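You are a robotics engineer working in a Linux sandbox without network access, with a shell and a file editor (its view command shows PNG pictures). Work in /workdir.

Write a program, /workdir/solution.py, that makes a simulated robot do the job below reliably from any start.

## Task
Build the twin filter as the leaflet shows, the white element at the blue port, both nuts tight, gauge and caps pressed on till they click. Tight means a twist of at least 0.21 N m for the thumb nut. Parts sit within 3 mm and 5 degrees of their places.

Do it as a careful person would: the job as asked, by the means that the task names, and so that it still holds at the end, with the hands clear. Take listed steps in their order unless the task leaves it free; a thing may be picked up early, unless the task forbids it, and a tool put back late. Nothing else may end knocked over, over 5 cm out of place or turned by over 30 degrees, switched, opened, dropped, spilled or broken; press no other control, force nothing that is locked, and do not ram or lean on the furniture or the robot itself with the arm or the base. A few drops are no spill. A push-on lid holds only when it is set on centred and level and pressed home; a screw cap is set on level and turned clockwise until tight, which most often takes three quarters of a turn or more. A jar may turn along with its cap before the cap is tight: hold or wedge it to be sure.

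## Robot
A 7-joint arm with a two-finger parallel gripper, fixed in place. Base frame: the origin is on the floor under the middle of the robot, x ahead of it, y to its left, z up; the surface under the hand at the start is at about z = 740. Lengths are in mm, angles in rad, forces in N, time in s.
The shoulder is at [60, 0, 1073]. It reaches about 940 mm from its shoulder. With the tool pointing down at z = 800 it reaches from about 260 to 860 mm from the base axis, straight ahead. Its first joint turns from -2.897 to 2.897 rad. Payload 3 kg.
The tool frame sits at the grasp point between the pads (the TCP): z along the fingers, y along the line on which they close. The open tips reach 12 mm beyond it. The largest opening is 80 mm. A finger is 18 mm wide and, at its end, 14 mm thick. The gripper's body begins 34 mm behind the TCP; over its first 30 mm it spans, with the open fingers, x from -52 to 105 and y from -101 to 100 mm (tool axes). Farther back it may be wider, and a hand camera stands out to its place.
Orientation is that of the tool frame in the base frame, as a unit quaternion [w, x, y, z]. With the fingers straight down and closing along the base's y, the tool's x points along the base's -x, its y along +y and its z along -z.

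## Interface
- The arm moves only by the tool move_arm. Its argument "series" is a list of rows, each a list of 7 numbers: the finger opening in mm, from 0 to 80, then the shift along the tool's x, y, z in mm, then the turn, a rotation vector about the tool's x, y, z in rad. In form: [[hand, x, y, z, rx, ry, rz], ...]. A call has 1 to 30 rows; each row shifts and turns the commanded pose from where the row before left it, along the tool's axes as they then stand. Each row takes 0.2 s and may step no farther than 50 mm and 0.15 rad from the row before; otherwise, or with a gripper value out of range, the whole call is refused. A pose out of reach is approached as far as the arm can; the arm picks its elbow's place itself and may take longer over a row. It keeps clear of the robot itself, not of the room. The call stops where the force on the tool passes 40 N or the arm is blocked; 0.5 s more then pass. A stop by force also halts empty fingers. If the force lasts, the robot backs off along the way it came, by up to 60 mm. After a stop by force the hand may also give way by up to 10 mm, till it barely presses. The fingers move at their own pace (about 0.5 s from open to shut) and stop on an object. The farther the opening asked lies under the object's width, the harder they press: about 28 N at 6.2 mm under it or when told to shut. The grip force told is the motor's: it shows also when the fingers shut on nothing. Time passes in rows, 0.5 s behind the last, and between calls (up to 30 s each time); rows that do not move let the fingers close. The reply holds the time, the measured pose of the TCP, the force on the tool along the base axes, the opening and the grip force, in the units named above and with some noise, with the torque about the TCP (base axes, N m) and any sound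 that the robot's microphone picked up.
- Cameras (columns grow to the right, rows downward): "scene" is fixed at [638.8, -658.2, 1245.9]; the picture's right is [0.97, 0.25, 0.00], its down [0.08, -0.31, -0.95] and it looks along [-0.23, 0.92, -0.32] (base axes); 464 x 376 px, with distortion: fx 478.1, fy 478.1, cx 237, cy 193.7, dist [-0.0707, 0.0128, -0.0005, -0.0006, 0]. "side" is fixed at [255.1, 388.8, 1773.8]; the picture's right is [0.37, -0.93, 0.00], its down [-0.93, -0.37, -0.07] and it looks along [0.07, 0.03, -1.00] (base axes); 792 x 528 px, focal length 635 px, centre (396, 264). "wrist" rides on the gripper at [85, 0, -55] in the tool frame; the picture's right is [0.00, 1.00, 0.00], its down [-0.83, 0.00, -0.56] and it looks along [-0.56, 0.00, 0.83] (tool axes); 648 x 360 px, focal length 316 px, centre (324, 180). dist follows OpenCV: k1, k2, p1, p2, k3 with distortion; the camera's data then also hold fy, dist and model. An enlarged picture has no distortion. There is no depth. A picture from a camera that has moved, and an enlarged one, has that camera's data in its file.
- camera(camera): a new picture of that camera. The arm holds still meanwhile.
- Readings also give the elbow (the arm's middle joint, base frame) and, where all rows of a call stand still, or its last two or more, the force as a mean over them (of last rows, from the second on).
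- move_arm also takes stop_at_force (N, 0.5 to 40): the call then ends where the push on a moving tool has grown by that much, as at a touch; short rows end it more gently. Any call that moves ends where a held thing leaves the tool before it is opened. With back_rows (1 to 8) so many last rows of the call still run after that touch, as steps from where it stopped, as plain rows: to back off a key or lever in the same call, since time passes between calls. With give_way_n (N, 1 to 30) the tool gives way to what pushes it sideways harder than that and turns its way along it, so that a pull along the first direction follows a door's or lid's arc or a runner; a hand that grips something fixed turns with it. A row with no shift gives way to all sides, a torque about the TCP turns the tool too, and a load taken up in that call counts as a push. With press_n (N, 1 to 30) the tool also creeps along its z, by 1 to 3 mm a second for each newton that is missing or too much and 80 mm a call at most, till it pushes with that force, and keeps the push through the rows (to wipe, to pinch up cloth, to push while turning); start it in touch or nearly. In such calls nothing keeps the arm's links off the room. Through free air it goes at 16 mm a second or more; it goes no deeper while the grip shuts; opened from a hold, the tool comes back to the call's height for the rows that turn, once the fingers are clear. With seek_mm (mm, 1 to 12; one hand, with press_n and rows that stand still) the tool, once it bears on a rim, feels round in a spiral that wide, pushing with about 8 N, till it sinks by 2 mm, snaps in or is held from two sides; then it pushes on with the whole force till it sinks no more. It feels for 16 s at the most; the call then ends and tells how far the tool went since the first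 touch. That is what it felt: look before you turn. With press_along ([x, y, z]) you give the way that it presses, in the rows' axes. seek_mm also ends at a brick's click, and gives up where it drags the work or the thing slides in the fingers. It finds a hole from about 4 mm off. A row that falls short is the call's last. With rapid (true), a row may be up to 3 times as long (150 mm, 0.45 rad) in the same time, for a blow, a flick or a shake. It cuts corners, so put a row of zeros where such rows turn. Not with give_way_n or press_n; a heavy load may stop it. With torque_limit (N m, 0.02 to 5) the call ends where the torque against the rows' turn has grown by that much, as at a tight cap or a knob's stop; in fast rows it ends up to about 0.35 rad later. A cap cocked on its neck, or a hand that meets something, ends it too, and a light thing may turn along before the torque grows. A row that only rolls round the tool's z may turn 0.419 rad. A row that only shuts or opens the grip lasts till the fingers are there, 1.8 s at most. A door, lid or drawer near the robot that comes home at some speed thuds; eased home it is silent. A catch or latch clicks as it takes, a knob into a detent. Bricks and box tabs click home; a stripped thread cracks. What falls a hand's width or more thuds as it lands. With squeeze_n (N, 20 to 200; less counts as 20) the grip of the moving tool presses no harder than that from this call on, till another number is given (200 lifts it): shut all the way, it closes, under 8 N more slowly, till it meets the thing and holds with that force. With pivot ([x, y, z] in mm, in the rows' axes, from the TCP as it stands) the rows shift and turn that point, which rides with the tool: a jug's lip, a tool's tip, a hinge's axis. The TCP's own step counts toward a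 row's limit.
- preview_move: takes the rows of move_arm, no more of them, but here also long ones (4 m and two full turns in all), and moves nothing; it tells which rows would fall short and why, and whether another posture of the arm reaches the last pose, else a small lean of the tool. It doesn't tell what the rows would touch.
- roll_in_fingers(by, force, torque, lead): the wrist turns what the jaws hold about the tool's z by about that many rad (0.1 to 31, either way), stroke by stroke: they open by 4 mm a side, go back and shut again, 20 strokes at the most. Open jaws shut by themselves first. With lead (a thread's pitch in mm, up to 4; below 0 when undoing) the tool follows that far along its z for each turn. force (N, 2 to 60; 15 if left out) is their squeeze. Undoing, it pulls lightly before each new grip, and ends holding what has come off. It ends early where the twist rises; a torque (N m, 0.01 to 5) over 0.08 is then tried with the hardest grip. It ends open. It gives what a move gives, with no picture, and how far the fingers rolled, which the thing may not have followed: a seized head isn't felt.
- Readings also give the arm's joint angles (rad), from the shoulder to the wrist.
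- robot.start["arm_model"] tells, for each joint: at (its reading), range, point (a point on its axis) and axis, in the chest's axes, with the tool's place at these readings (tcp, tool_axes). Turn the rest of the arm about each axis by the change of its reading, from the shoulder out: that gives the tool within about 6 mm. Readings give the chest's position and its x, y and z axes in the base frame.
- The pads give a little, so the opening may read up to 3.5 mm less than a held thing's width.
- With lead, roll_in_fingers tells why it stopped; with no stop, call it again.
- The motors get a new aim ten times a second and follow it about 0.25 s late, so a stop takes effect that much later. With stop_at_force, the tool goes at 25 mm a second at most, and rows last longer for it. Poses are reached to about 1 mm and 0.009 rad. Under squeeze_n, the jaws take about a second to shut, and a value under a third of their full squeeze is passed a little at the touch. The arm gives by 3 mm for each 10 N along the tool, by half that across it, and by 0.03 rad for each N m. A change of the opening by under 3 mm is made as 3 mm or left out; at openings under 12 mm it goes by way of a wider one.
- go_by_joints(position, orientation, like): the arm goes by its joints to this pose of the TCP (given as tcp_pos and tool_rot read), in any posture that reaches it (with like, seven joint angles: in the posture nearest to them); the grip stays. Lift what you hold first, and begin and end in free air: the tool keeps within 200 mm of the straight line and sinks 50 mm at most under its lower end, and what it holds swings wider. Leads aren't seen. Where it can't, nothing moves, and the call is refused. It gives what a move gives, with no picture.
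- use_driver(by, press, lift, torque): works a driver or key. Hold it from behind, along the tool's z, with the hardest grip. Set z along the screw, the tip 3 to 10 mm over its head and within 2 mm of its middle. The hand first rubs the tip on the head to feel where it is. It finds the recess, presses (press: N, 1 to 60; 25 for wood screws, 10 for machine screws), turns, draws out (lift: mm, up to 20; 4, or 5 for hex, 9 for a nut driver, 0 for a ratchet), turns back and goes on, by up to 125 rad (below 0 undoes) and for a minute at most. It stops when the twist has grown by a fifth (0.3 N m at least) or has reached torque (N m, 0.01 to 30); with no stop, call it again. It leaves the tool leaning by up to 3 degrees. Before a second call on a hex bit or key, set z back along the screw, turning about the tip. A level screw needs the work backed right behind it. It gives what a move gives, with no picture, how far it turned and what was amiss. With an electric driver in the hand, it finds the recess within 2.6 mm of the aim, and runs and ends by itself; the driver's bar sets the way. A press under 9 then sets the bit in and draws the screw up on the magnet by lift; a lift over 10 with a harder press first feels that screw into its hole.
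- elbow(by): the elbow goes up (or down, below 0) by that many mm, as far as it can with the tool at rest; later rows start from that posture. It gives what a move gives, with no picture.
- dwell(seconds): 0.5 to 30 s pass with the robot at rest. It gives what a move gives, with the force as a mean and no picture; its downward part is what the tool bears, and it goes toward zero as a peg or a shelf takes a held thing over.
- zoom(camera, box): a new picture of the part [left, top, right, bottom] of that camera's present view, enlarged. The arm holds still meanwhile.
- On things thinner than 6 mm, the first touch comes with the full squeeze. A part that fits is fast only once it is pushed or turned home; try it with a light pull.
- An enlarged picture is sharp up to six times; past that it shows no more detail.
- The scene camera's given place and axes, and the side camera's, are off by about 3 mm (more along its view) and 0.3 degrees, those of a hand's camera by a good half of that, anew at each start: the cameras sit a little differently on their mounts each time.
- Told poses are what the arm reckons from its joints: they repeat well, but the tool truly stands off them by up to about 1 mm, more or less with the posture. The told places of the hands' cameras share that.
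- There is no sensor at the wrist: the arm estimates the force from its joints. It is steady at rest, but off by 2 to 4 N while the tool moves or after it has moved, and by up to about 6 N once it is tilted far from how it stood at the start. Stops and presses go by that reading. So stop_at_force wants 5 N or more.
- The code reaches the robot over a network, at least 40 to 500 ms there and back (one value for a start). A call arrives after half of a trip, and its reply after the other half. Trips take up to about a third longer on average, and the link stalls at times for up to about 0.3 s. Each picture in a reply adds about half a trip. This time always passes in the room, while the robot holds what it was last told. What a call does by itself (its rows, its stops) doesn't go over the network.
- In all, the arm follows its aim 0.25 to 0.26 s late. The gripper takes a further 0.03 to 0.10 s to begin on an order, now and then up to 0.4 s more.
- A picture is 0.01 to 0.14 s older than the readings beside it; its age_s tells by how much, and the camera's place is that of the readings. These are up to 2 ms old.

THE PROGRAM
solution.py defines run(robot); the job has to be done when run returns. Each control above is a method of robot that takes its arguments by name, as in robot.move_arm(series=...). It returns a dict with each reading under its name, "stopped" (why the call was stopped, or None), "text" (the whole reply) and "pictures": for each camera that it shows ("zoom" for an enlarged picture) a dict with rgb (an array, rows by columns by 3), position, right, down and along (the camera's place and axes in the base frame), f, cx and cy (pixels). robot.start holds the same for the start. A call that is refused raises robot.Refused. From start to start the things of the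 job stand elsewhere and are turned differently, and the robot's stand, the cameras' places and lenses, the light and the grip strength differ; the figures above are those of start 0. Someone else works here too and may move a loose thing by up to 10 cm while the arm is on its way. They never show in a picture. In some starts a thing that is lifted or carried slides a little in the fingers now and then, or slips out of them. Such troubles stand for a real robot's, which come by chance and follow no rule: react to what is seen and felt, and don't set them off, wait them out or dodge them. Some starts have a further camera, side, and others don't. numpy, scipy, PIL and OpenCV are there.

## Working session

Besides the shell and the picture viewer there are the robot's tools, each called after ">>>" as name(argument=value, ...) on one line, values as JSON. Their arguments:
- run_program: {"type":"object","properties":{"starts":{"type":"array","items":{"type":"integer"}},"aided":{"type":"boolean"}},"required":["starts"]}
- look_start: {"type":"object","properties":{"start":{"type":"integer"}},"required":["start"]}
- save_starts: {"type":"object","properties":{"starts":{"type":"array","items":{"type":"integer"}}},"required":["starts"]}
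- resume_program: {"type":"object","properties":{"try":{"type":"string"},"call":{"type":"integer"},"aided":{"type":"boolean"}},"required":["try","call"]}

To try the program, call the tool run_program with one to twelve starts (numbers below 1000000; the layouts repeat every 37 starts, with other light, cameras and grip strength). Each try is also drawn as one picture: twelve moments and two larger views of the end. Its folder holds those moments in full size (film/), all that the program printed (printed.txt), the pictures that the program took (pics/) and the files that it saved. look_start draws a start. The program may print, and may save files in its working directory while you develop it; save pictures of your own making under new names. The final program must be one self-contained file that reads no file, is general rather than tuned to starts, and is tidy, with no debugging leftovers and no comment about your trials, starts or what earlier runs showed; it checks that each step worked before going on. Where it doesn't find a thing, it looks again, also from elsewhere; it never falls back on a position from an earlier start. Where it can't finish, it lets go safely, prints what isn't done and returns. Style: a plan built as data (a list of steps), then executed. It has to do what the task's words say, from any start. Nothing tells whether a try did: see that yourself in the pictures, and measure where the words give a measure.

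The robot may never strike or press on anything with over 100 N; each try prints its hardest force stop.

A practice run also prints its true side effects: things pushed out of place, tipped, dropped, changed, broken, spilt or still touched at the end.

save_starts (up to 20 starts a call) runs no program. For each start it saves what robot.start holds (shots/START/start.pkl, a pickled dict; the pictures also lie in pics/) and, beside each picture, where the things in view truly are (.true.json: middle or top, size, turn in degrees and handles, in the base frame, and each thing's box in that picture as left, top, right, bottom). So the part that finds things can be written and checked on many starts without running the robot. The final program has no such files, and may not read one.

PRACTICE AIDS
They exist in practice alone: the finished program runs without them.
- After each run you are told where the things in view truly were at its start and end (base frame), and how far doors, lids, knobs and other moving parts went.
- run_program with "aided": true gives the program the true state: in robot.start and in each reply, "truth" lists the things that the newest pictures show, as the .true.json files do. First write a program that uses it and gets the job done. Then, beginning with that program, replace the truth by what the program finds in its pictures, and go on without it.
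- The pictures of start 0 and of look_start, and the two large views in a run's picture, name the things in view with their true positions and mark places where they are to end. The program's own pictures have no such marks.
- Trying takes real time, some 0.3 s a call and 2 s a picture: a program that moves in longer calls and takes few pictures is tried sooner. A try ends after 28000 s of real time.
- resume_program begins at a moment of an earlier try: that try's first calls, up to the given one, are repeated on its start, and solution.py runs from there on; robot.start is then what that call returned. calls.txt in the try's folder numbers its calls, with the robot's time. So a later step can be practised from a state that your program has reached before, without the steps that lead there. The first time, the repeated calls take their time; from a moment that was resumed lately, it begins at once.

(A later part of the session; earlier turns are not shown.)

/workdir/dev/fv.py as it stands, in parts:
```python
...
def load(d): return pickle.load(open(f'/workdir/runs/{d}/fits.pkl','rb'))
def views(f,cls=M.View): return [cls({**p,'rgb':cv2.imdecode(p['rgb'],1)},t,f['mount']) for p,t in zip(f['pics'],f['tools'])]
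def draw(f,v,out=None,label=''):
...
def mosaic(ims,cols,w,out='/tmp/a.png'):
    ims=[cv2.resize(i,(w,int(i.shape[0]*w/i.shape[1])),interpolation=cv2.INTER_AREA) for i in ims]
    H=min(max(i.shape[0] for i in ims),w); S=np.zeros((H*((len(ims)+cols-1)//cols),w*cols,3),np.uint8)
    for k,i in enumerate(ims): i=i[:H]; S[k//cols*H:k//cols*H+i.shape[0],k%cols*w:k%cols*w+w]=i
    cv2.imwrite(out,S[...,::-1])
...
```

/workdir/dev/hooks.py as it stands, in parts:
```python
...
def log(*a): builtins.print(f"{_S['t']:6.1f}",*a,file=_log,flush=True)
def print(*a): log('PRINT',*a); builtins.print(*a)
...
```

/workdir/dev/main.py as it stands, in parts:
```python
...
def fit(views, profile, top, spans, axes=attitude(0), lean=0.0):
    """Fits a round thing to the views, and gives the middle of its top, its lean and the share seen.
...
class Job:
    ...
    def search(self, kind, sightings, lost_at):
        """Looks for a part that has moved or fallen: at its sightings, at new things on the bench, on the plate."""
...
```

>>> run_program(starts=[5,14,3,11], aided=true)

```text
start 5: the program ran to its end; ended at 797 s after 336 calls; force stops 0; side effects: none; picture: runs/018_start5/film.png
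truly, at the start (base frame, mm): filter manifold middle [524.0, 137.0, 802.0], turned -91.0 degrees; seal ring middle [664.0, 131.0, 755.0], turned -107.0 degrees; support core middle [406.0, 221.0, 767.0], turned 2.0 degrees; white filter element middle [595.0, -117.0, 767.0], turned 120.0 degrees; polished tube middle [713.0, 330.0, 775.0], turned 18.0 degrees; tube lid middle [496.0, 477.0, 748.0], turned -12.0 degrees; seal ring middle [640.0, 56.0, 755.0], turned -107.0 degrees; support core middle [467.0, -79.0, 767.0], turned 36.0 degrees; black filter element middle [481.0, 341.0, 767.0], turned -32.0 degrees; polished tube middle [698.0, -325.0, 775.0], turned 119.0 degrees; tube lid middle [409.0, -203.0, 748.0], turned 41.0 degrees; thumb nut middle [630.0, 308.0, 749.0], turned -116.0 degrees; blue port cap middle [648.0, 227.0, 751.0], turned -1.0 degrees; thumb nut middle [755.0, -124.0, 749.0], turned 49.0 degrees; red port cap middle [636.0, -30.0, 751.0], turned 132.0 degrees; pressure gauge middle [512.0, -253.0, 756.0], turned 105.0 degrees
truly, at the end (base frame, mm): filter manifold middle [523.0, 136.0, 802.0], turned -91.0 degrees; seal ring middle [536.0, 190.0, 768.0], turned -139.0 degrees; white filter element middle [537.0, 190.0, 805.0], turned 155.0 degrees; polished tube middle [534.0, 81.0, 805.0], turned 16.0 degrees; tube lid middle [537.0, 191.0, 841.0], turned -36.0 degrees; seal ring middle [533.0, 80.0, 768.0], turned 166.0 degrees; support core middle [536.0, 190.0, 805.0], turned 63.0 degrees; black filter element middle [534.0, 80.0, 805.0], turned -60.0 degrees; polished tube middle [536.0, 190.0, 805.0], turned 167.0 degrees; tube lid middle [534.0, 80.0, 841.0], turned 80.0 degrees; thumb nut middle [536.0, 190.0, 857.0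], turned 168.0 degrees; blue port cap middle [537.0, 253.0, 782.0], turned -18.0 degrees; thumb nut middle [534.0, 80.0, 857.0], turned -2.0 degrees; red port cap middle [532.0, 17.0, 782.0], turned 51.0 degrees; pressure gauge middle [493.0, 136.0, 788.0], turned -99.0 degrees; seal rest middle [652.0, 93.0, 746.0], turned -107.0 degrees

start 14: the program ran to its end; ended at 996 s after 362 calls; force stops 0; side effects: none; picture: runs/018_start14/film.png
truly, at the start (base frame, mm): filter manifold middle [425.0, 414.0, 802.0], turned 137.0 degrees; seal ring middle [496.0, 525.0, 755.0], turned -26.0 degrees; support core middle [265.0, 446.0, 767.0], turned 26.0 degrees; white filter element middle [577.0, 213.0, 767.0], turned -100.0 degrees; polished tube middle [120.0, 696.0, 775.0], turned -95.0 degrees; tube lid middle [435.0, 625.0, 748.0], turned -169.0 degrees; seal ring middle [566.0, 491.0, 755.0], turned -26.0 degrees; support core middle [700.0, 299.0, 767.0], turned -126.0 degrees; black filter element middle [250.0, 507.0, 767.0], turned -37.0 degrees; polished tube middle [817.0, 242.0, 775.0], turned -41.0 degrees; tube lid middle [662.0, 118.0, 748.0], turned -118.0 degrees; thumb nut middle [345.0, 681.0, 749.0], turned -91.0 degrees; blue port cap middle [564.0, 621.0, 751.0], turned 119.0 degrees; thumb nut middle [651.0, 534.0, 749.0], turned 70.0 degrees; red port cap middle [652.0, 379.0, 751.0], turned 173.0 degrees; pressure gauge middle [860.0, 386.0, 756.0], turned 52.0 degrees
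truly, at the end (base frame, mm): filter manifold middle [425.0, 414.0, 802.0], turned 137.0 degrees; seal ring middle [376.0, 442.0, 768.0], turned -21.0 degrees; support core middle [376.0, 443.0, 805.0], turned 20.0 degrees; white filter element middle [457.0, 368.0, 805.0], turned -68.0 degrees; polished tube middle [456.0, 368.0, 805.0], turned -142.0 degrees; tube lid middle [377.0, 442.0, 841.0], turned -172.0 degrees; seal ring middle [457.0, 367.0, 768.0], turned -14.0 degrees; support core middle [457.0, 367.0, 805.0], turned -95.0 degrees; black filter element middle [375.0, 444.0, 805.0], turned -53.0 degrees; polished tube middle [377.0, 442.0, 805.0], turned -5.0 degrees; tube lid middle [457.0, 368.0, 841.0], turned -87.0 degrees; thumb nut middle [457.0, 368.0, 857.0], turned 169.0 degrees; blue port cap middle [564.0, 621.0, 751.0], turned 119.0 degrees; thumb nut middle [376.0, 443.0, 857.0], turned 37.0 degrees; red port cap middle [652.0, 379.0, 751.0], turned 173.0 degrees; pressure gauge middle [860.0, 386.0, 756.0], turned 52.0 degrees
Setback: the tube has moved.
Setback: the arm didn't get through (stopped in row 4: the held thing left the tool; the commanded pose is now the measured one).
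Setback: the arm didn't get through (out of reach).
Setback: the arm didn't get through (out of reach).
Setback: the arm didn't get through (out of reach).
Setback: the arm didn't get through (out of reach).
Setback: the arm didn't get through (out of reach).
Not done: the gauge on the gauge port.
Not done: the blue cap on the blue port.
Not done: the red cap on the red port.

start 3: the program ran to its end; ended at 956 s after 398 calls; force stops 0; side effects: none; picture: runs/018_start3/film.png
truly, at the start (base frame, mm): filter manifold middle [274.0, 387.0, 802.0], turned -45.0 degrees; seal ring middle [303.0, 579.0, 755.0], turned -22.0 degrees; support core middle [53.0, 523.0, 767.0], turned 140.0 degrees; white filter element middle [433.0, 119.0, 767.0], turned -119.0 degrees; polished tube middle [196.0, 691.0, 775.0], turned 133.0 degrees; tube lid middle [82.0, 691.0, 748.0], turned 130.0 degrees; seal ring middle [376.0, 550.0, 755.0], turned -22.0 degrees; support core middle [383.0, 407.0, 767.0], turned -22.0 degrees; black filter element middle [91.0, 425.0, 767.0], turned -25.0 degrees; polished tube middle [265.0, 222.0, 775.0], turned 28.0 degrees; tube lid middle [486.0, 351.0, 748.0], turned 133.0 degrees; thumb nut middle [266.0, 718.0, 749.0], turned 19.0 degrees; blue port cap middle [300.0, 472.0, 751.0], turned -63.0 degrees; thumb nut middle [534.0, 259.0, 749.0], turned 115.0 degrees; red port cap middle [409.0, 442.0, 751.0], turned -159.0 degrees; pressure gauge middle [594.0, 204.0, 756.0], turned 59.0 degrees
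truly, at the end (base frame, mm): filter manifold middle [274.0, 387.0, 802.0], turned -45.0 degrees; seal ring middle [244.0, 434.0, 768.0], turned -76.0 degrees; support core middle [321.0, 356.0, 805.0], turned 104.0 degrees; white filter element middle [244.0, 435.0, 805.0], turned -67.0 degrees; polished tube middle [243.0, 434.0, 805.0], turned 120.0 degrees; tube lid middle [243.0, 435.0, 841.0], turned 145.0 degrees; seal ring middle [322.0, 356.0, 768.0], turned -147.0 degrees; support core middle [244.0, 435.0, 805.0], turned 2.0 degrees; black filter element middle [321.0, 356.0, 805.0], turned -33.0 degrees; polished tube middle [322.0, 357.0, 805.0], turned 37.0 degrees; tube lid middle [322.0, 356.0, 841.0], turned 132.0 degrees; thumb nut middle [244.0, 434.0, 857.0], turned -48.0 degrees; blue port cap middle [199.0, 479.0, 782.0], turned -31.0 degrees; thumb nut middle [321.0, 356.0, 857.0], turned 72.0 degrees; red port cap middle [366.0, 312.0, 782.0], turned 114.0 degrees; pressure gauge middle [253.0, 366.0, 788.0], turned 104.0 degrees
Setback: the black element has moved.
Setback: the arm didn't get through (stopped in row 4: the held thing left the tool; the commanded pose is now the measured one).

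start 11: the program ran to its end; ended at 1107 s after 580 calls; force stops 0; side effects: tf tube1 on the floor; picture: runs/018_start11/film.png
truly, at the start (base frame, mm): filter manifold middle [466.0, -41.0, 802.0], turned -90.0 degrees; seal ring middle [650.0, -35.0, 755.0], turned -84.0 degrees; support core middle [419.0, 150.0, 767.0], turned 27.0 degrees; white filter element middle [365.0, -173.0, 767.0], turned 133.0 degrees; polished tube middle [378.0, 276.0, 775.0], turned 8.0 degrees; tube lid middle [675.0, 174.0, 748.0], turned 143.0 degrees; seal ring middle [658.0, -113.0, 755.0], turned -84.0 degrees; support core middle [546.0, 1.0, 767.0], turned -119.0 degrees; black filter element middle [481.0, 161.0, 767.0], turned 164.0 degrees; polished tube middle [678.0, -309.0, 775.0], turned -179.0 degrees; tube lid middle [304.0, 34.0, 748.0], turned -104.0 degrees; thumb nut middle [484.0, 267.0, 749.0], turned -100.0 degrees; blue port cap middle [575.0, 51.0, 751.0], turned -159.0 degrees; thumb nut middle [588.0, -278.0, 749.0], turned 157.0 degrees; red port cap middle [582.0, -117.0, 751.0], turned -102.0 degrees; pressure gauge middle [481.0, -353.0, 756.0], turned -78.0 degrees
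truly, at the end (base frame, mm): filter manifold middle [466.0, -41.0, 802.0], turned -90.0 degrees; seal ring middle [478.0, -96.0, 768.0], turned -128.0 degrees; support core middle [478.0, 14.0, 805.0], turned 3.0 degrees; white filter element middle [478.0, 14.0, 805.0], turned 166.0 degrees; polished tube middle [478.0, -96.0, 805.0], turned -132.0 degrees; tube lid middle [649.0, 250.0, 748.0], turned 39.0 degrees; seal ring middle [477.0, 13.0, 768.0], turned -54.0 degrees; support core middle [478.0, -97.0, 805.0], turned -131.0 degrees; black filter element middle [478.0, -97.0, 805.0], turned 122.0 degrees; polished tube middle [829.0, -804.0, 28.0], turned -26.0 degrees; tube lid middle [304.0, 34.0, 748.0], turned -104.0 degrees; thumb nut middle [484.0, 267.0, 749.0], turned -100.0 degrees; blue port cap middle [575.0, 51.0, 751.0], turned -159.0 degrees; thumb nut middle [588.0, -278.0, 749.0], turned 157.0 degrees; red port cap middle [582.0, -117.0, 751.0], turned -102.0 degrees; pressure gauge middle [481.0, -353.0, 756.0], turned -78.0 degrees
Setback: the stud at the blue port isn't where it was.
Setback: the arm didn't get through (stopped in row 5: the held thing left the tool; the commanded pose is now the measured one).
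Setback: no tube was found.
Setback: the tube can't be taken where it is.
Setback: the tube can't be taken where it is.
Setback: the stud at the blue port isn't where it was.
Setback: the stud at the blue port isn't where it was.
Setback: the stud at the blue port isn't where it was.
Setback: the stud at the blue port isn't where it was.
Setback: the stud at the blue port isn't where it was.
Not done: the lid on the stud at the blue port.
Not done: the lid on the stud at the red port.
Not done: the thumb nut on the stud at the blue port.
Not done: the thumb nut on the stud at the red port.
Not done: the gauge on the gauge port.
Not done: the blue cap on the blue port.
Not done: the red cap on the red port.
```

```bash
cd /workdir/runs; awk '$1>860' 018_start14/log.txt | cut -c1-230 | head -30; echo; grep -nE "STEP|PRINT|EXAMINE|survey|SHORT|cal " 018_start11/log.txt | cut -c1-230
```

```text
 874.8    #337 roll {'by': 31, 'lead': 1.25, 'torque': 0.35} [377.2 444.2 868.4] F [-2.2, -0.9, 0.3] gap 45.6  {'fingers rolled': 20.769, 'strokes': 7}
 936.3    #338 roll {'by': 31, 'lead': 1.25, 'torque': 0.35} [376.6 442.8 865.4] F [-0.8, -1.9, 0.3] gap 42.6  {'fingers rolled': 15.708, 'strokes': 6}
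 960.4    #339 roll {'by': 31, 'lead': 1.25, 'torque': 0.35} [376.6 442.8 865.2] F [-1.8, -0.6, 0.1] gap 43.5 the twist at the wrist rose to the torque asked fo {'fingers rolled': 1.606, 'strokes': 3}
 961.7    #340 move  [376.6 442.8 865.2] F [-1.8, -0.6, 0.2] gap 38.4  
 965.8    fit on_site (4.2, 0) d [-1.2 -0.4 -4.6] tilt 0.000 share 0.56
 965.8   SITE thumb nut -0.6 truth d [-1.7 -0.7] z [849.0, 866.0] tilt 0
 965.8 STEP #345 gauge gauge port [1.138, 0.326, -0.25, 2.073, 0.113, 0.757, 0.564]
 965.8   att r/twist/lean [889.27  -1.49   0.  ] room -89.3
 965.8   att r/twist/lean [889.27   3.11   0.35] room -29.6
 965.8   att r/twist/lean [889.27   3.11   0.55] room -7.1
 965.8   att r/twist/lean [889.27   3.11   0.75] room 4.6
 975.3    SHORT #347 row 1 (row 1: joint 6 at its end (1 is at the shoulder); short by 8.0 mm and 0.0 rad) [0.604, 0.976, -0.37, 0.894, -2.691, -0.572, -0.199]
 975.3 PRINT Setback: the arm didn't get through (out of reach).
 976.7    #348 move  [758.2 338.4 956.1] F [-1.8, -0.7, 2.1] gap 58.5  
 981.6    SHORT #351 row 4 (row 4: joint 5, 6 at its end (1 is at the shoulder); short by 7.0 mm and 0.14 rad) [1.677, 0.417, -1.403, 1.803, -2.859, -0.571, 0.22]
 981.6 PRINT Setback: the arm didn't get through (out of reach).
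 983.0    #352 move  [ 579.3  231.4 1110.7] F [-2.1, -0.1, 1.2] gap 8.1  
 985.6    SHORT #354 row 1 (row 1: joint 5, 6 at its end (1 is at the shoulder); short by 15.0 mm and 0.122 rad) [1.688, 0.415, -1.41, 1.808, -2.862, -0.569, 0.222]
 985.6 PRINT Setback: the arm didn't get through (out of reach).
 987.0    #355 move  [ 577.4  230.7 1110.7] F [-1.0, -0.5, 1.1] gap 8.1  
 989.1    SHORT #357 row 1 (row 1: joint 5, 6 at its end (1 is at the shoulder); short by 15.0 mm and 0.122 rad) [1.696, 0.412, -1.419, 1.813, -2.866, -0.567, 0.222]
 989.1 PRINT Setback: the arm didn't get through (out of reach).
 990.3    #358 move  [ 576.   230.5 1110.5] F [-1.8, -0.5, 0.4] gap 8.1  
 992.8    SHORT #360 row 1 (row 1: joint 5, 6 at its end (1 is at the shoulder); short by 16.0 mm and 0.122 rad) [1.698, 0.408, -1.419, 1.817, -2.866, -0.571, 0.222]
 992.8 PRINT Setback: the arm didn't get through (out of reach).
 994.3    #361 move  [ 575.2  229.6 1110.5] F [-2.4, -0.9, 1.2] gap 8.1  
 995.4 PRINT Not done: the gauge on the gauge port.
 995.4 PRINT Not done: the blue cap on the blue port.
 995.4 PRINT Not done: the red cap on the red port.

1:   0.0 STEP #0 seal ring stud at the blue port None
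2:  44.5 cal [465.55 -42.45   4.71] -> [465.26 -41.5    4.72] [ 0.06  0.61 -0.25 -2.3  -1.93  0.24] truth d [0.74 0.5 ] z [740.0, 863.0] tilt 0
3:  44.5 survey cpu 30.0 15 []
21:  97.6 STEP #58 seal ring stud at the red port [-0.257, -0.051, 0.326, 2.59, 0.033, 0.602, -0.595]
37: 122.1 STEP #77 support core stud at the blue port [-0.391, -0.007, 0.147, 2.543, 0.002, 0.611, 0.312]
54: 148.8 STEP #95 support core stud at the red port [-0.337, 0.019, 0.326, 2.506, -0.007, 0.616, 0.339]
70: 172.1 STEP #113 white element stud at the blue port [-0.449, 0.035, 0.157, 2.485, -0.005, 0.616, 0.545]
82: 186.3 PRINT Setback: the stud at the blue port isn't where it was.
88: 219.9 survey cpu 18.0 11 []
105: 267.2 STEP #166 black element stud at the red port [-0.054, -0.117, 0.192, 2.672, 0.04, 0.581, -1.581]
122: 292.2 STEP #185 tube stud at the blue port [-0.19, -0.075, 0.059, 2.623, 0.012, 0.586, -1.475]
133: 303.4 PRINT Setback: the arm didn't get through (stopped in row 5: the held thing left the tool; the commanded pose is now the measured one).
136: 361.7   EXAMINE tube [ 949. -549.] {0.0: 0.06, 1.6: 0.19} -> None truth d [-120.06 -255.36] z [-12.0, 68.0] tilt 90 cpu 1
137: 376.4   EXAMINE tube [943.  83.] {0.0: 0.05, 1.6: 0.09} -> None truth d [-565.06  193.14] z [740.0, 810.0] tilt 0 cpu 4
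138: 393.2   EXAMINE tube [ 466. -149.] {0.0: 0.08, 1.6: 0.15} -> None truth d [-88.29 425.49] z [740.0, 810.0] tilt 0 cpu 7
139: 411.1   EXAMINE tube [466. -77.] {0.0: 0.13, 1.6: 0.11} -> None truth d [-87.67 353.5 ] z [740.0, 810.0] tilt 0 cpu 8
140: 430.0   EXAMINE tube [465.  -5.] {0.0: 0.11, 1.6: 0.17} -> None truth d [-87.04 281.5 ] z [740.0, 810.0] tilt 0 cpu 5
141: 446.0   EXAMINE tube [464.  66.] {0.0: 0.09, 1.6: 0.12} -> None truth d [-86.42 209.5 ] z [740.0, 810.0] tilt 0 cpu 5
142: 446.0 survey cpu 53.6 8 ['tube']
159: 475.1 STEP #276 tube stud at the red port [-0.169, -0.122, 0.297, 2.674, 0.059, 0.585, -1.679]
160: 475.1 PRINT Setback: no tube was found.
162: 526.6   EXAMINE tube [ 823. -373.] {0.0: 0.07, 1.6: 0.16} -> None truth d [-344.59  387.12] z [770.0, 840.0] tilt 0 cpu 5
163: 541.7   EXAMINE tube [ 868. -375.] {0.0: 0.1, 1.6: 0.11} -> None truth d [-389.59  388.62] z [770.0, 840.0] tilt 0 cpu 5
164: 556.6   EXAMINE tube [ 913. -378.] {0.0: 0.08, 1.6: 0.09} -> None truth d [-434.59  391.62] z [770.0, 840.0] tilt 0 cpu 4
165: 574.1   EXAMINE tube [862. 548.] {0.0: 0.19, 1.6: 0.24} -> (array([831.7, 526.1, 766.6]), 1.57, np.float64(2.26)) truth d [-353.66 -512.09] z [770.0, 840.0] tilt 0 cpu 1
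166: 574.1 survey cpu 30.8 8 []
175: 574.1 PRINT Setback: the tube can't be taken where it is.
177: 632.0   EXAMINE tube [793. 606.] {0.0: 0.14, 1.6: 0.14} -> None truth d [-315.09 -591.89] z [770.0, 840.0] tilt 0 cpu 3
178: 645.5   EXAMINE tube [829. 577.] {0.0: 0.17, 1.6: 0.24} -> (array([808.5, 559.7, 766.4]), 1.57, np.float64(2.3)) truth d [-330.5  -545.71] z [770.0, 840.0] tilt 0 cpu 1
179: 645.5 survey cpu 25.3 8 []
188: 645.5 PRINT Setback: the tube can't be taken where it is.
191: 708.9   EXAMINE tube [780. 608.] {0.0: 0.12, 1.6: 0.14} -> None truth d [-302.45 -594.  ] z [770.0, 840.0] tilt 0 cpu 3
192: 721.7   EXAMINE tube [816. 578.] {0.0: 0.08, 1.6: 0.13} -> None truth d [-338.45 -564.  ] z [770.0, 840.0] tilt 0 cpu 3
193: 738.4   EXAMINE tube [ 864. -368.] {0.0: 0.1, 1.6: 0.11} -> None truth d [-386.45  382.5 ] z [770.0, 840.0] tilt 0 cpu 6
194: 754.9   EXAMINE tube [ 909. -370.] {0.0: 0.08, 1.6: 0.1} -> None truth d [-431.45  384.  ] z [770.0, 840.0] tilt 0 cpu 5
195: 772.2   EXAMINE tube [465.  67.] {0.0: 0.37, 1.6: 0.11} -> (array([477.5,  13.6, 801. ]), 0.0, None) truth d [0.48 0.4 ] z [770.0, 840.0] tilt 0 cpu 7
196: 772.2 survey cpu 43.3 8 []
215: 803.8 STEP #425 lid stud at the blue port [-0.552, -0.016, 0.264, 2.55, 0.012, 0.609, 0.819]
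229: 819.3 PRINT Setback: the stud at the blue port isn't where it was.
235: 857.6 survey cpu 14.6 7 []
250: 893.5 PRINT Setback: the stud at the blue port isn't where it was.
256: 928.2 survey cpu 17.6 7 []
270: 962.7 PRINT Setback: the stud at the blue port isn't where it was.
276: 996.2 survey cpu 18.5 7 []
290:1030.9 PRINT Setback: the stud at the blue port isn't where it was.
296:1064.3 survey cpu 13.1 7 []
310:1092.1 PRINT Setback: the stud at the blue port isn't where it was.
316:1107.0 PRINT Not done: the lid on the stud at the blue port.
317:1107.0 PRINT Not done: the lid on the stud at the red port.
318:1107.0 PRINT Not done: the thumb nut on the stud at the blue port.
319:1107.0 PRINT Not done: the thumb nut on the stud at the red port.
320:1107.0 PRINT Not done: the gauge on the gauge port.
321:1107.0 PRINT Not done: the blue cap on the blue port.
322:1107.0 PRINT Not done: the red cap on the red port.
```

View /workdir/runs/018_start11/film.png

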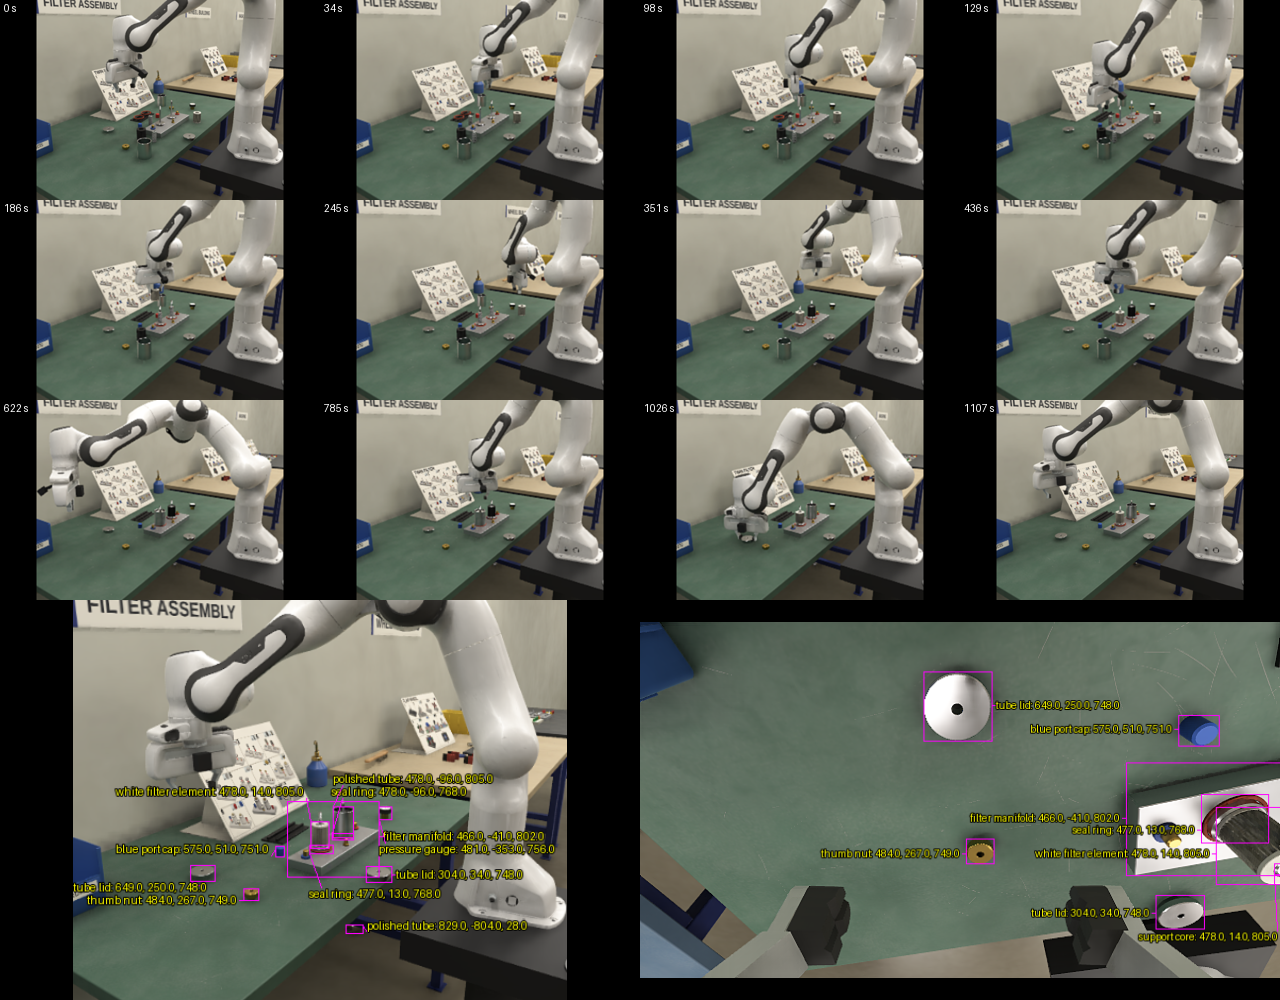

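```bash
cd /workdir/runs; nproc; cat > ../dev/shares.py <<'E'
import sys,re,collections,numpy as np
D=collections.defaultdict(list)
for d in sys.argv[1:]:
    step=''
    for l in open(d+'/log.txt'):
        m=re.search(r'STEP #\d+ (.*?) (stud at|gauge port|blue port|red port)',l)
        if m: step=m.group(1)
        m=re.search(r'fit (\w+) (\(.*?\)) d \[(.*?)\] tilt (\S+) share (\S+)',l)
        if m: D[step,m.group(1),m.group(2)].append(float(m.group(5)))
        m=re.search(r'SITE (.*?) (\S+) truth',l) or re.search(r'SITE (.*?) (\S+) $',l)
        if m and m.group(2)!='False': D[step,'z',''].append(float(m.group(2)))
for k,v in D.items(): print(k,len(v),np.sort(v)[:4],np.median(v).round(2),max(v))
E
python3 ../dev/shares.py 018_start{3,5,14}; sed -n 76,82p 018_start11/log.txt; cd ../dev; python3 - <<'E'
from fv import *
ims=[]
for d in ('018_start11','018_start3','018_start5'):
    for i,f in enumerate(load(d)):
        if f['who']=='find' and f['circles'][0][0]==4.6 and f['centre'][2]==832:
            v=views(f)[0]; im=v.picture['rgb']; h,w=im.shape[:2]; im2=draw(f,v); ims+= [im[:,w//2-h//2:w//2+h//2]]; print(d,i,f['out'][2])
mosaic(ims,4,300)
E
```

```text
2
('seal ring', 'find', '(27, 2)') 12 [0.85 0.85 0.86 0.86] 0.94 1.04
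('seal ring', 'see_held', '(27, 2)') 12 [0.7  0.72 0.73 0.74] 0.76 0.81
('seal ring', 'find', '(22.5, 0)') 6 [0.76 0.82 0.82 0.85] 0.84 0.89
('seal ring', 'on_site', '(27, 2)') 6 [0.76 0.77 0.77 0.78] 0.78 0.8
('seal ring', 'z', '') 6 [1.5 1.8 2.  2.1] 2.05 2.3
('support core', 'find', '(4.6, 1.4)') 12 [0.56 0.58 0.59 0.59] 0.63 0.69
('support core', 'see_held', '(4.6, 1.4)') 12 [0.43 0.43 0.44 0.44] 0.46 0.57
('support core', 'find', '(22.5, 0)') 6 [0.55 0.56 0.58 0.6 ] 0.59 0.67
('support core', 'on_site', '(4.6, 1.4)') 6 [0.36 0.4  0.42 0.42] 0.42 0.44
('support core', 'z', '') 6 [-1.  -0.2  0.   0. ] 0.0 0.6
('white element', 'find', '(10.6, 1)') 6 [0.57 0.62 0.64 0.68] 0.66 0.73
('white element', 'see_held', '(10.6, 1)') 6 [0.51 0.51 0.54 0.56] 0.55 0.6
('white element', 'find', '(4.6, 1.4)') 3 [0.32 0.36 0.47] 0.36 0.47
('white element', 'find', '(3, 0)') 3 [0.32 0.33 0.35] 0.33 0.35
('white element', 'on_site', '(10.6, 1)') 3 [0.52 0.56 0.58] 0.56 0.58
('white element', 'z', '') 3 [-0.8 -0.2 -0.2] -0.2 -0.2
('black element', 'find', '(10.6, 1)') 8 [0.02 0.64 0.66 0.67] 0.67 0.72
('black element', 'see_held', '(10.6, 1)') 6 [0.55 0.57 0.6  0.6 ] 0.6 0.62
('black element', 'find', '(4.6, 1.4)') 3 [0.38 0.38 0.43] 0.38 0.43
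('black element', 'find', '(3, 0)') 3 [0.32 0.33 0.39] 0.33 0.39
('black element', 'on_site', '(10.6, 1)') 3 [0.43 0.45 0.54] 0.45 0.54
('black element', 'z', '') 3 [-0.2 -0.2  0.6] -0.2 0.6
('tube', 'find', '(25, 1.3)') 16 [0.03 0.61 0.63 0.63] 0.66 0.7
('tube', 'see_held', '(25, 1.3)') 13 [0.34 0.37 0.39 0.39] 0.42 0.48
('tube', 'find', '(10.6, 1)') 6 [0.53 0.54 0.55 0.55] 0.55 0.61
('tube', 'find', '(3, 0)') 6 [0.37 0.38 0.42 0.44] 0.43 0.46
('tube', 'on_site', '(25, 1.3)') 6 [0.56 0.57 0.62 0.63] 0.62 0.66
('tube', 'z', '') 6 [-0.4 -0.4 -0.4 -0.4] -0.4 0.0
('lid', 'find', '(4.4, 0.3)') 14 [0.55 0.58 0.59 0.61] 0.66 0.73
('lid', 'see_held', '(4.4, 0.3)') 13 [0.4  0.46 0.46 0.48] 0.54 0.59
('lid', 'find', '(25, 1.3)') 6 [0.57 0.6  0.61 0.62] 0.62 0.67
('lid', 'find', '(3, 0)') 6 [0.27 0.32 0.37 0.38] 0.38 0.38
('lid', 'on_site', '(4.4, 0.3)') 6 [0.42 0.44 0.45 0.46] 0.46 0.48
('lid', 'z', '') 6 [-0.8 -0.8 -0.6 -0.6] -0.6 0.0
('thumb nut', 'find', '(4.2, 0)') 14 [0.54 0.55 0.57 0.57] 0.6 0.68
('thumb nut', 'see_held', '(4.2, 0)') 13 [0.33 0.41 0.42 0.42] 0.43 0.52
('thumb nut', 'find', '(4.4, 0.3)') 6 [0.38 0.44 0.45 0.46] 0.46 0.55
('thumb nut', 'find', '(3, 0)') 6 [0.34 0.35 0.35 0.36] 0.36 0.38
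('thumb nut', 'on_site', '(4.2, 0)') 6 [0.51 0.54 0.55 0.56] 0.56 0.57
('thumb nut', 'z', '') 6 [-0.8 -0.6 -0.4 -0.2] -0.3 -0.2
('gauge', 'find', '(17, 0)') 4 [0.58 0.62 0.64 0.68] 0.63 0.68
('gauge', 'see_held', '(17, 0)') 4 [0.43 0.46 0.51 0.52] 0.48 0.52
('gauge', 'find', '(3.3, 0)') 2 [0.64 0.76] 0.7 0.76
('gauge', 'on_site', '(17, 0)') 2 [0.68 0.69] 0.68 0.69
('gauge', 'z', '') 2 [-0.4 -0.2] -0.3 -0.2
('blue cap', 'find', '(8.5, 0)') 4 [0.63 0.7  0.71 0.74] 0.7 0.74
('blue cap', 'see_held', '(8.5, 0)') 4 [0.49 0.53 0.54 0.54] 0.54 0.54
('blue cap', 'find', '(5.3, 0)') 2 [0.69 0.69] 0.69 0.69
('blue cap', 'on_site', '(8.5, 0)') 2 [0.68 0.69] 0.68 0.69
('blue cap', 'z', '') 2 [-0.2  0. ] -0.1 0.0
('red cap', 'find', '(8.5, 0)') 4 [0.65 0.69 0.77 0.78] 0.73 0.78
('red cap', 'see_held', '(8.5, 0)') 4 [0.48 0.54 0.57 0.59] 0.55 0.59
('red cap', 'find', '(5.3, 0)') 2 [0.59 0.7 ] 0.64 0.7
('red cap', 'on_site', '(8.5, 0)') 2 [0.58 0.72] 0.65 0.72
('red cap', 'z', '') 2 [-0.2  0. ] -0.1 0.0
 180.9    fit see_held (10.6, 1) d [ 0.  -0.6 -0. ] tilt 0.000 share 0.58
 180.9   grasped [ 0.58  0.   -0.8 ] lean -0.00 top z 795.0 truth d [-0.1  -0.34] z [740.0, 795.0] tilt 0
 180.9   att r/twist/lean [417.81  -0.51  -0.  ] room 15.6
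 186.3    fit see_held (10.6, 1) d [-0.  -0.8 -0.2] tilt 0.000 share 0.56
 186.3   held [ 0.58  0.   -0.8 ] lean -0.00 top z 935.0 truth d [ 0.65 -0.59] z [880.0, 935.0] tilt 0
 186.3    fit find (4.6, 1.4) d [0.2 0.  0. ] tilt 0.000 share 0.22
 186.3 PRINT Setback: the stud at the blue port isn't where it was.
018_start11 29 0.22173817218736974
018_start11 35 0.4306572
018_start11 42 0.41180316
018_start3 29 0.3214390571607902
018_start3 40 0.3824429114012838
018_start5 29 0.46574125
018_start5 36 0.37623495
```

View /tmp/a.png

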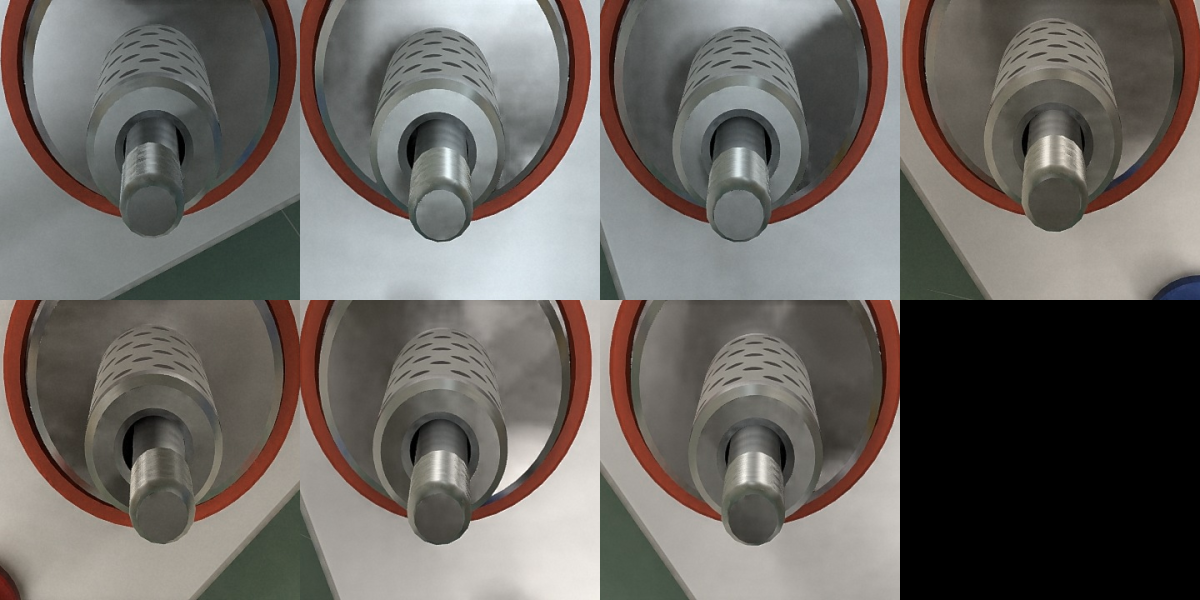

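```bash
cd /workdir/dev; python3 - <<'E'
from fv import *
import collections
nxt={27:(M.CORE,832),4.6:(M.WHITE_ELEMENT,832),10.6:(M.TUBE,840),25:(M.LID,849),4.4:(M.NUT,866)}
D=collections.defaultdict(list)
for d in ('018_start11','018_start3','018_start5','018_start14'):
    for i,f in enumerate(load(d)):
        if f['who']=='on_site' and f['circles'][0][0] in nxt and f['out'][2]>0.3:
            k,z=nxt[f['circles'][0][0]]; top=np.array([*f['centre'][:2],z+4]); o=M.fit(views(f),k.circles,top,(3,3,9,0)); D[k.name].append((round(float(o[2]),2),round(float(o[0][2]-z),1)))
for k,v in D.items(): print(k,v)
E
grep -E "SITE|PRINT|EXAMINE|survey" ../runs/018_start14/log.txt ../runs/018_start3/log.txt| grep -vE "SITE .* -?[0-9]\.[0-9] truth" | cut -c1-220; grep -E -B12 "left the tool" ../runs/018_start3/log.txt | cut -c1-160| tail -7
```

```text
support core [(0.06, 12.4), (0.04, 14.4), (0.05, 13.4), (0.06, 8.6), (0.05, 13.0), (0.07, 12.2), (0.07, 11.4), (0.04, 14.6)]
white element [(0.1, -4.2), (0.14, -3.6), (0.13, -5.4), (0.12, -5.6), (0.14, 1.4), (0.11, -2.2), (0.13, -6.4), (0.14, -5.4)]
tube [(0.12, 4.4), (0.08, -5.6), (0.07, -1.2), (0.07, 10.6), (0.08, -3.0), (0.07, 10.4), (0.09, 12.2), (0.09, -6.2)]
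lid [(0.24, -6.6), (0.25, -6.6), (0.23, -6.6), (0.21, -6.6), (0.23, -6.6), (0.26, -6.6), (0.23, -6.6), (0.22, -5.8)]
thumb nut [(0.12, -1.0), (0.12, -2.6), (0.13, 1.0), (0.11, -1.6), (0.08, 1.4), (0.1, 5.6)]
../runs/018_start14/log.txt:  57.3 survey cpu 27.3 15 []
../runs/018_start14/log.txt: 272.0 PRINT Setback: the tube has moved.
../runs/018_start14/log.txt: 334.1   EXAMINE tube [ 54. 691.] {0.0: 0.55, 1.6: 0.1} -> (array([ 54.6, 691.5, 775. ]), 0.0, None) truth d [-0.59 -0.55] z [740.0, 810.0] tilt 0 cpu 5
../runs/018_start14/log.txt: 334.1 survey cpu 23.6 9 []
../runs/018_start14/log.txt: 350.7 PRINT Setback: the arm didn't get through (stopped in row 4: the held thing left the tool; the commanded pose is now the measured one).
../runs/018_start14/log.txt: 416.2   EXAMINE tube [ 55. 692.] {0.0: 0.57, 1.6: 0.1} -> (array([ 54.9, 692. , 775. ]), 0.0, None) truth d [ 0.05 -1.01] z [740.0, 810.0] tilt 0 cpu 5
../runs/018_start14/log.txt: 416.2 survey cpu 24.3 9 []
../runs/018_start14/log.txt: 975.3 PRINT Setback: the arm didn't get through (out of reach).
../runs/018_start14/log.txt: 981.6 PRINT Setback: the arm didn't get through (out of reach).
../runs/018_start14/log.txt: 985.6 PRINT Setback: the arm didn't get through (out of reach).
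../runs/018_start14/log.txt: 989.1 PRINT Setback: the arm didn't get through (out of reach).
../runs/018_start14/log.txt: 992.8 PRINT Setback: the arm didn't get through (out of reach).
../runs/018_start14/log.txt: 995.4 PRINT Not done: the gauge on the gauge port.
../runs/018_start14/log.txt: 995.4 PRINT Not done: the blue cap on the blue port.
../runs/018_start14/log.txt: 995.4 PRINT Not done: the red cap on the red port.
../runs/018_start3/log.txt:  45.6 survey cpu 28.8 15 []
../runs/018_start3/log.txt: 222.2 PRINT Setback: the black element has moved.
../runs/018_start3/log.txt: 275.0   EXAMINE black element [133. 372.] {0.0: 0.67, 1.6: 0.1} -> (array([134.2, 371.4, 767.5]), 0.0, None) truth d [0.8  0.57] z [740.0, 795.0] tilt 0 cpu 6
../runs/018_start3/log.txt: 275.0 survey cpu 22.7 10 []
../runs/018_start3/log.txt: 378.6 PRINT Setback: the arm didn't get through (stopped in row 4: the held thing left the tool; the commanded pose is now the measured one).
../runs/018_start3/log.txt: 432.6   EXAMINE lid [488. 358.] {0.0: 0.49, 3.1: 0.16, 1.6: 0.09} -> (array([489.2, 357.5, 748. ]), 0.0, None) truth d [ 0.81 -0.46] z [740.0, 756.0] tilt 0 cpu 10
../runs/018_start3/log.txt: 432.6 survey cpu 27.7 7 []
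 374.2    #226 move {'stop_at_force': 12} [484.1 351.1 760.7] F [-0.7, -0.6, 0.3] gap 67.8  
 376.0    #227 move  [483.7 351.1 760.8] F [0.7, -0.4, 0.4] gap 54.6  
 376.0    fit see_held (4.4, 0.3) d [ 0.  -0.2  0.6] tilt 0.000 share 0.59
 376.0   grasped [-0.87  0.    4.8 ] lean 0.00 top z 756.0 truth d [0.45 0.09] z [740.0, 756.0] tilt 0
 376.0   att r/twist/lean [471.01  -0.82   0.  ] room 4.9
 378.6    #229 move  [484.  350.7 861.4] F [-0.3, -0.5, -1.0] gap 0.0 stopped in row 4: the held thing left the tool; th 
 378.6 PRINT Setback: the arm didn't get through (stopped in row 4: the held thing left the tool; the commanded pose is now the measured one).
```

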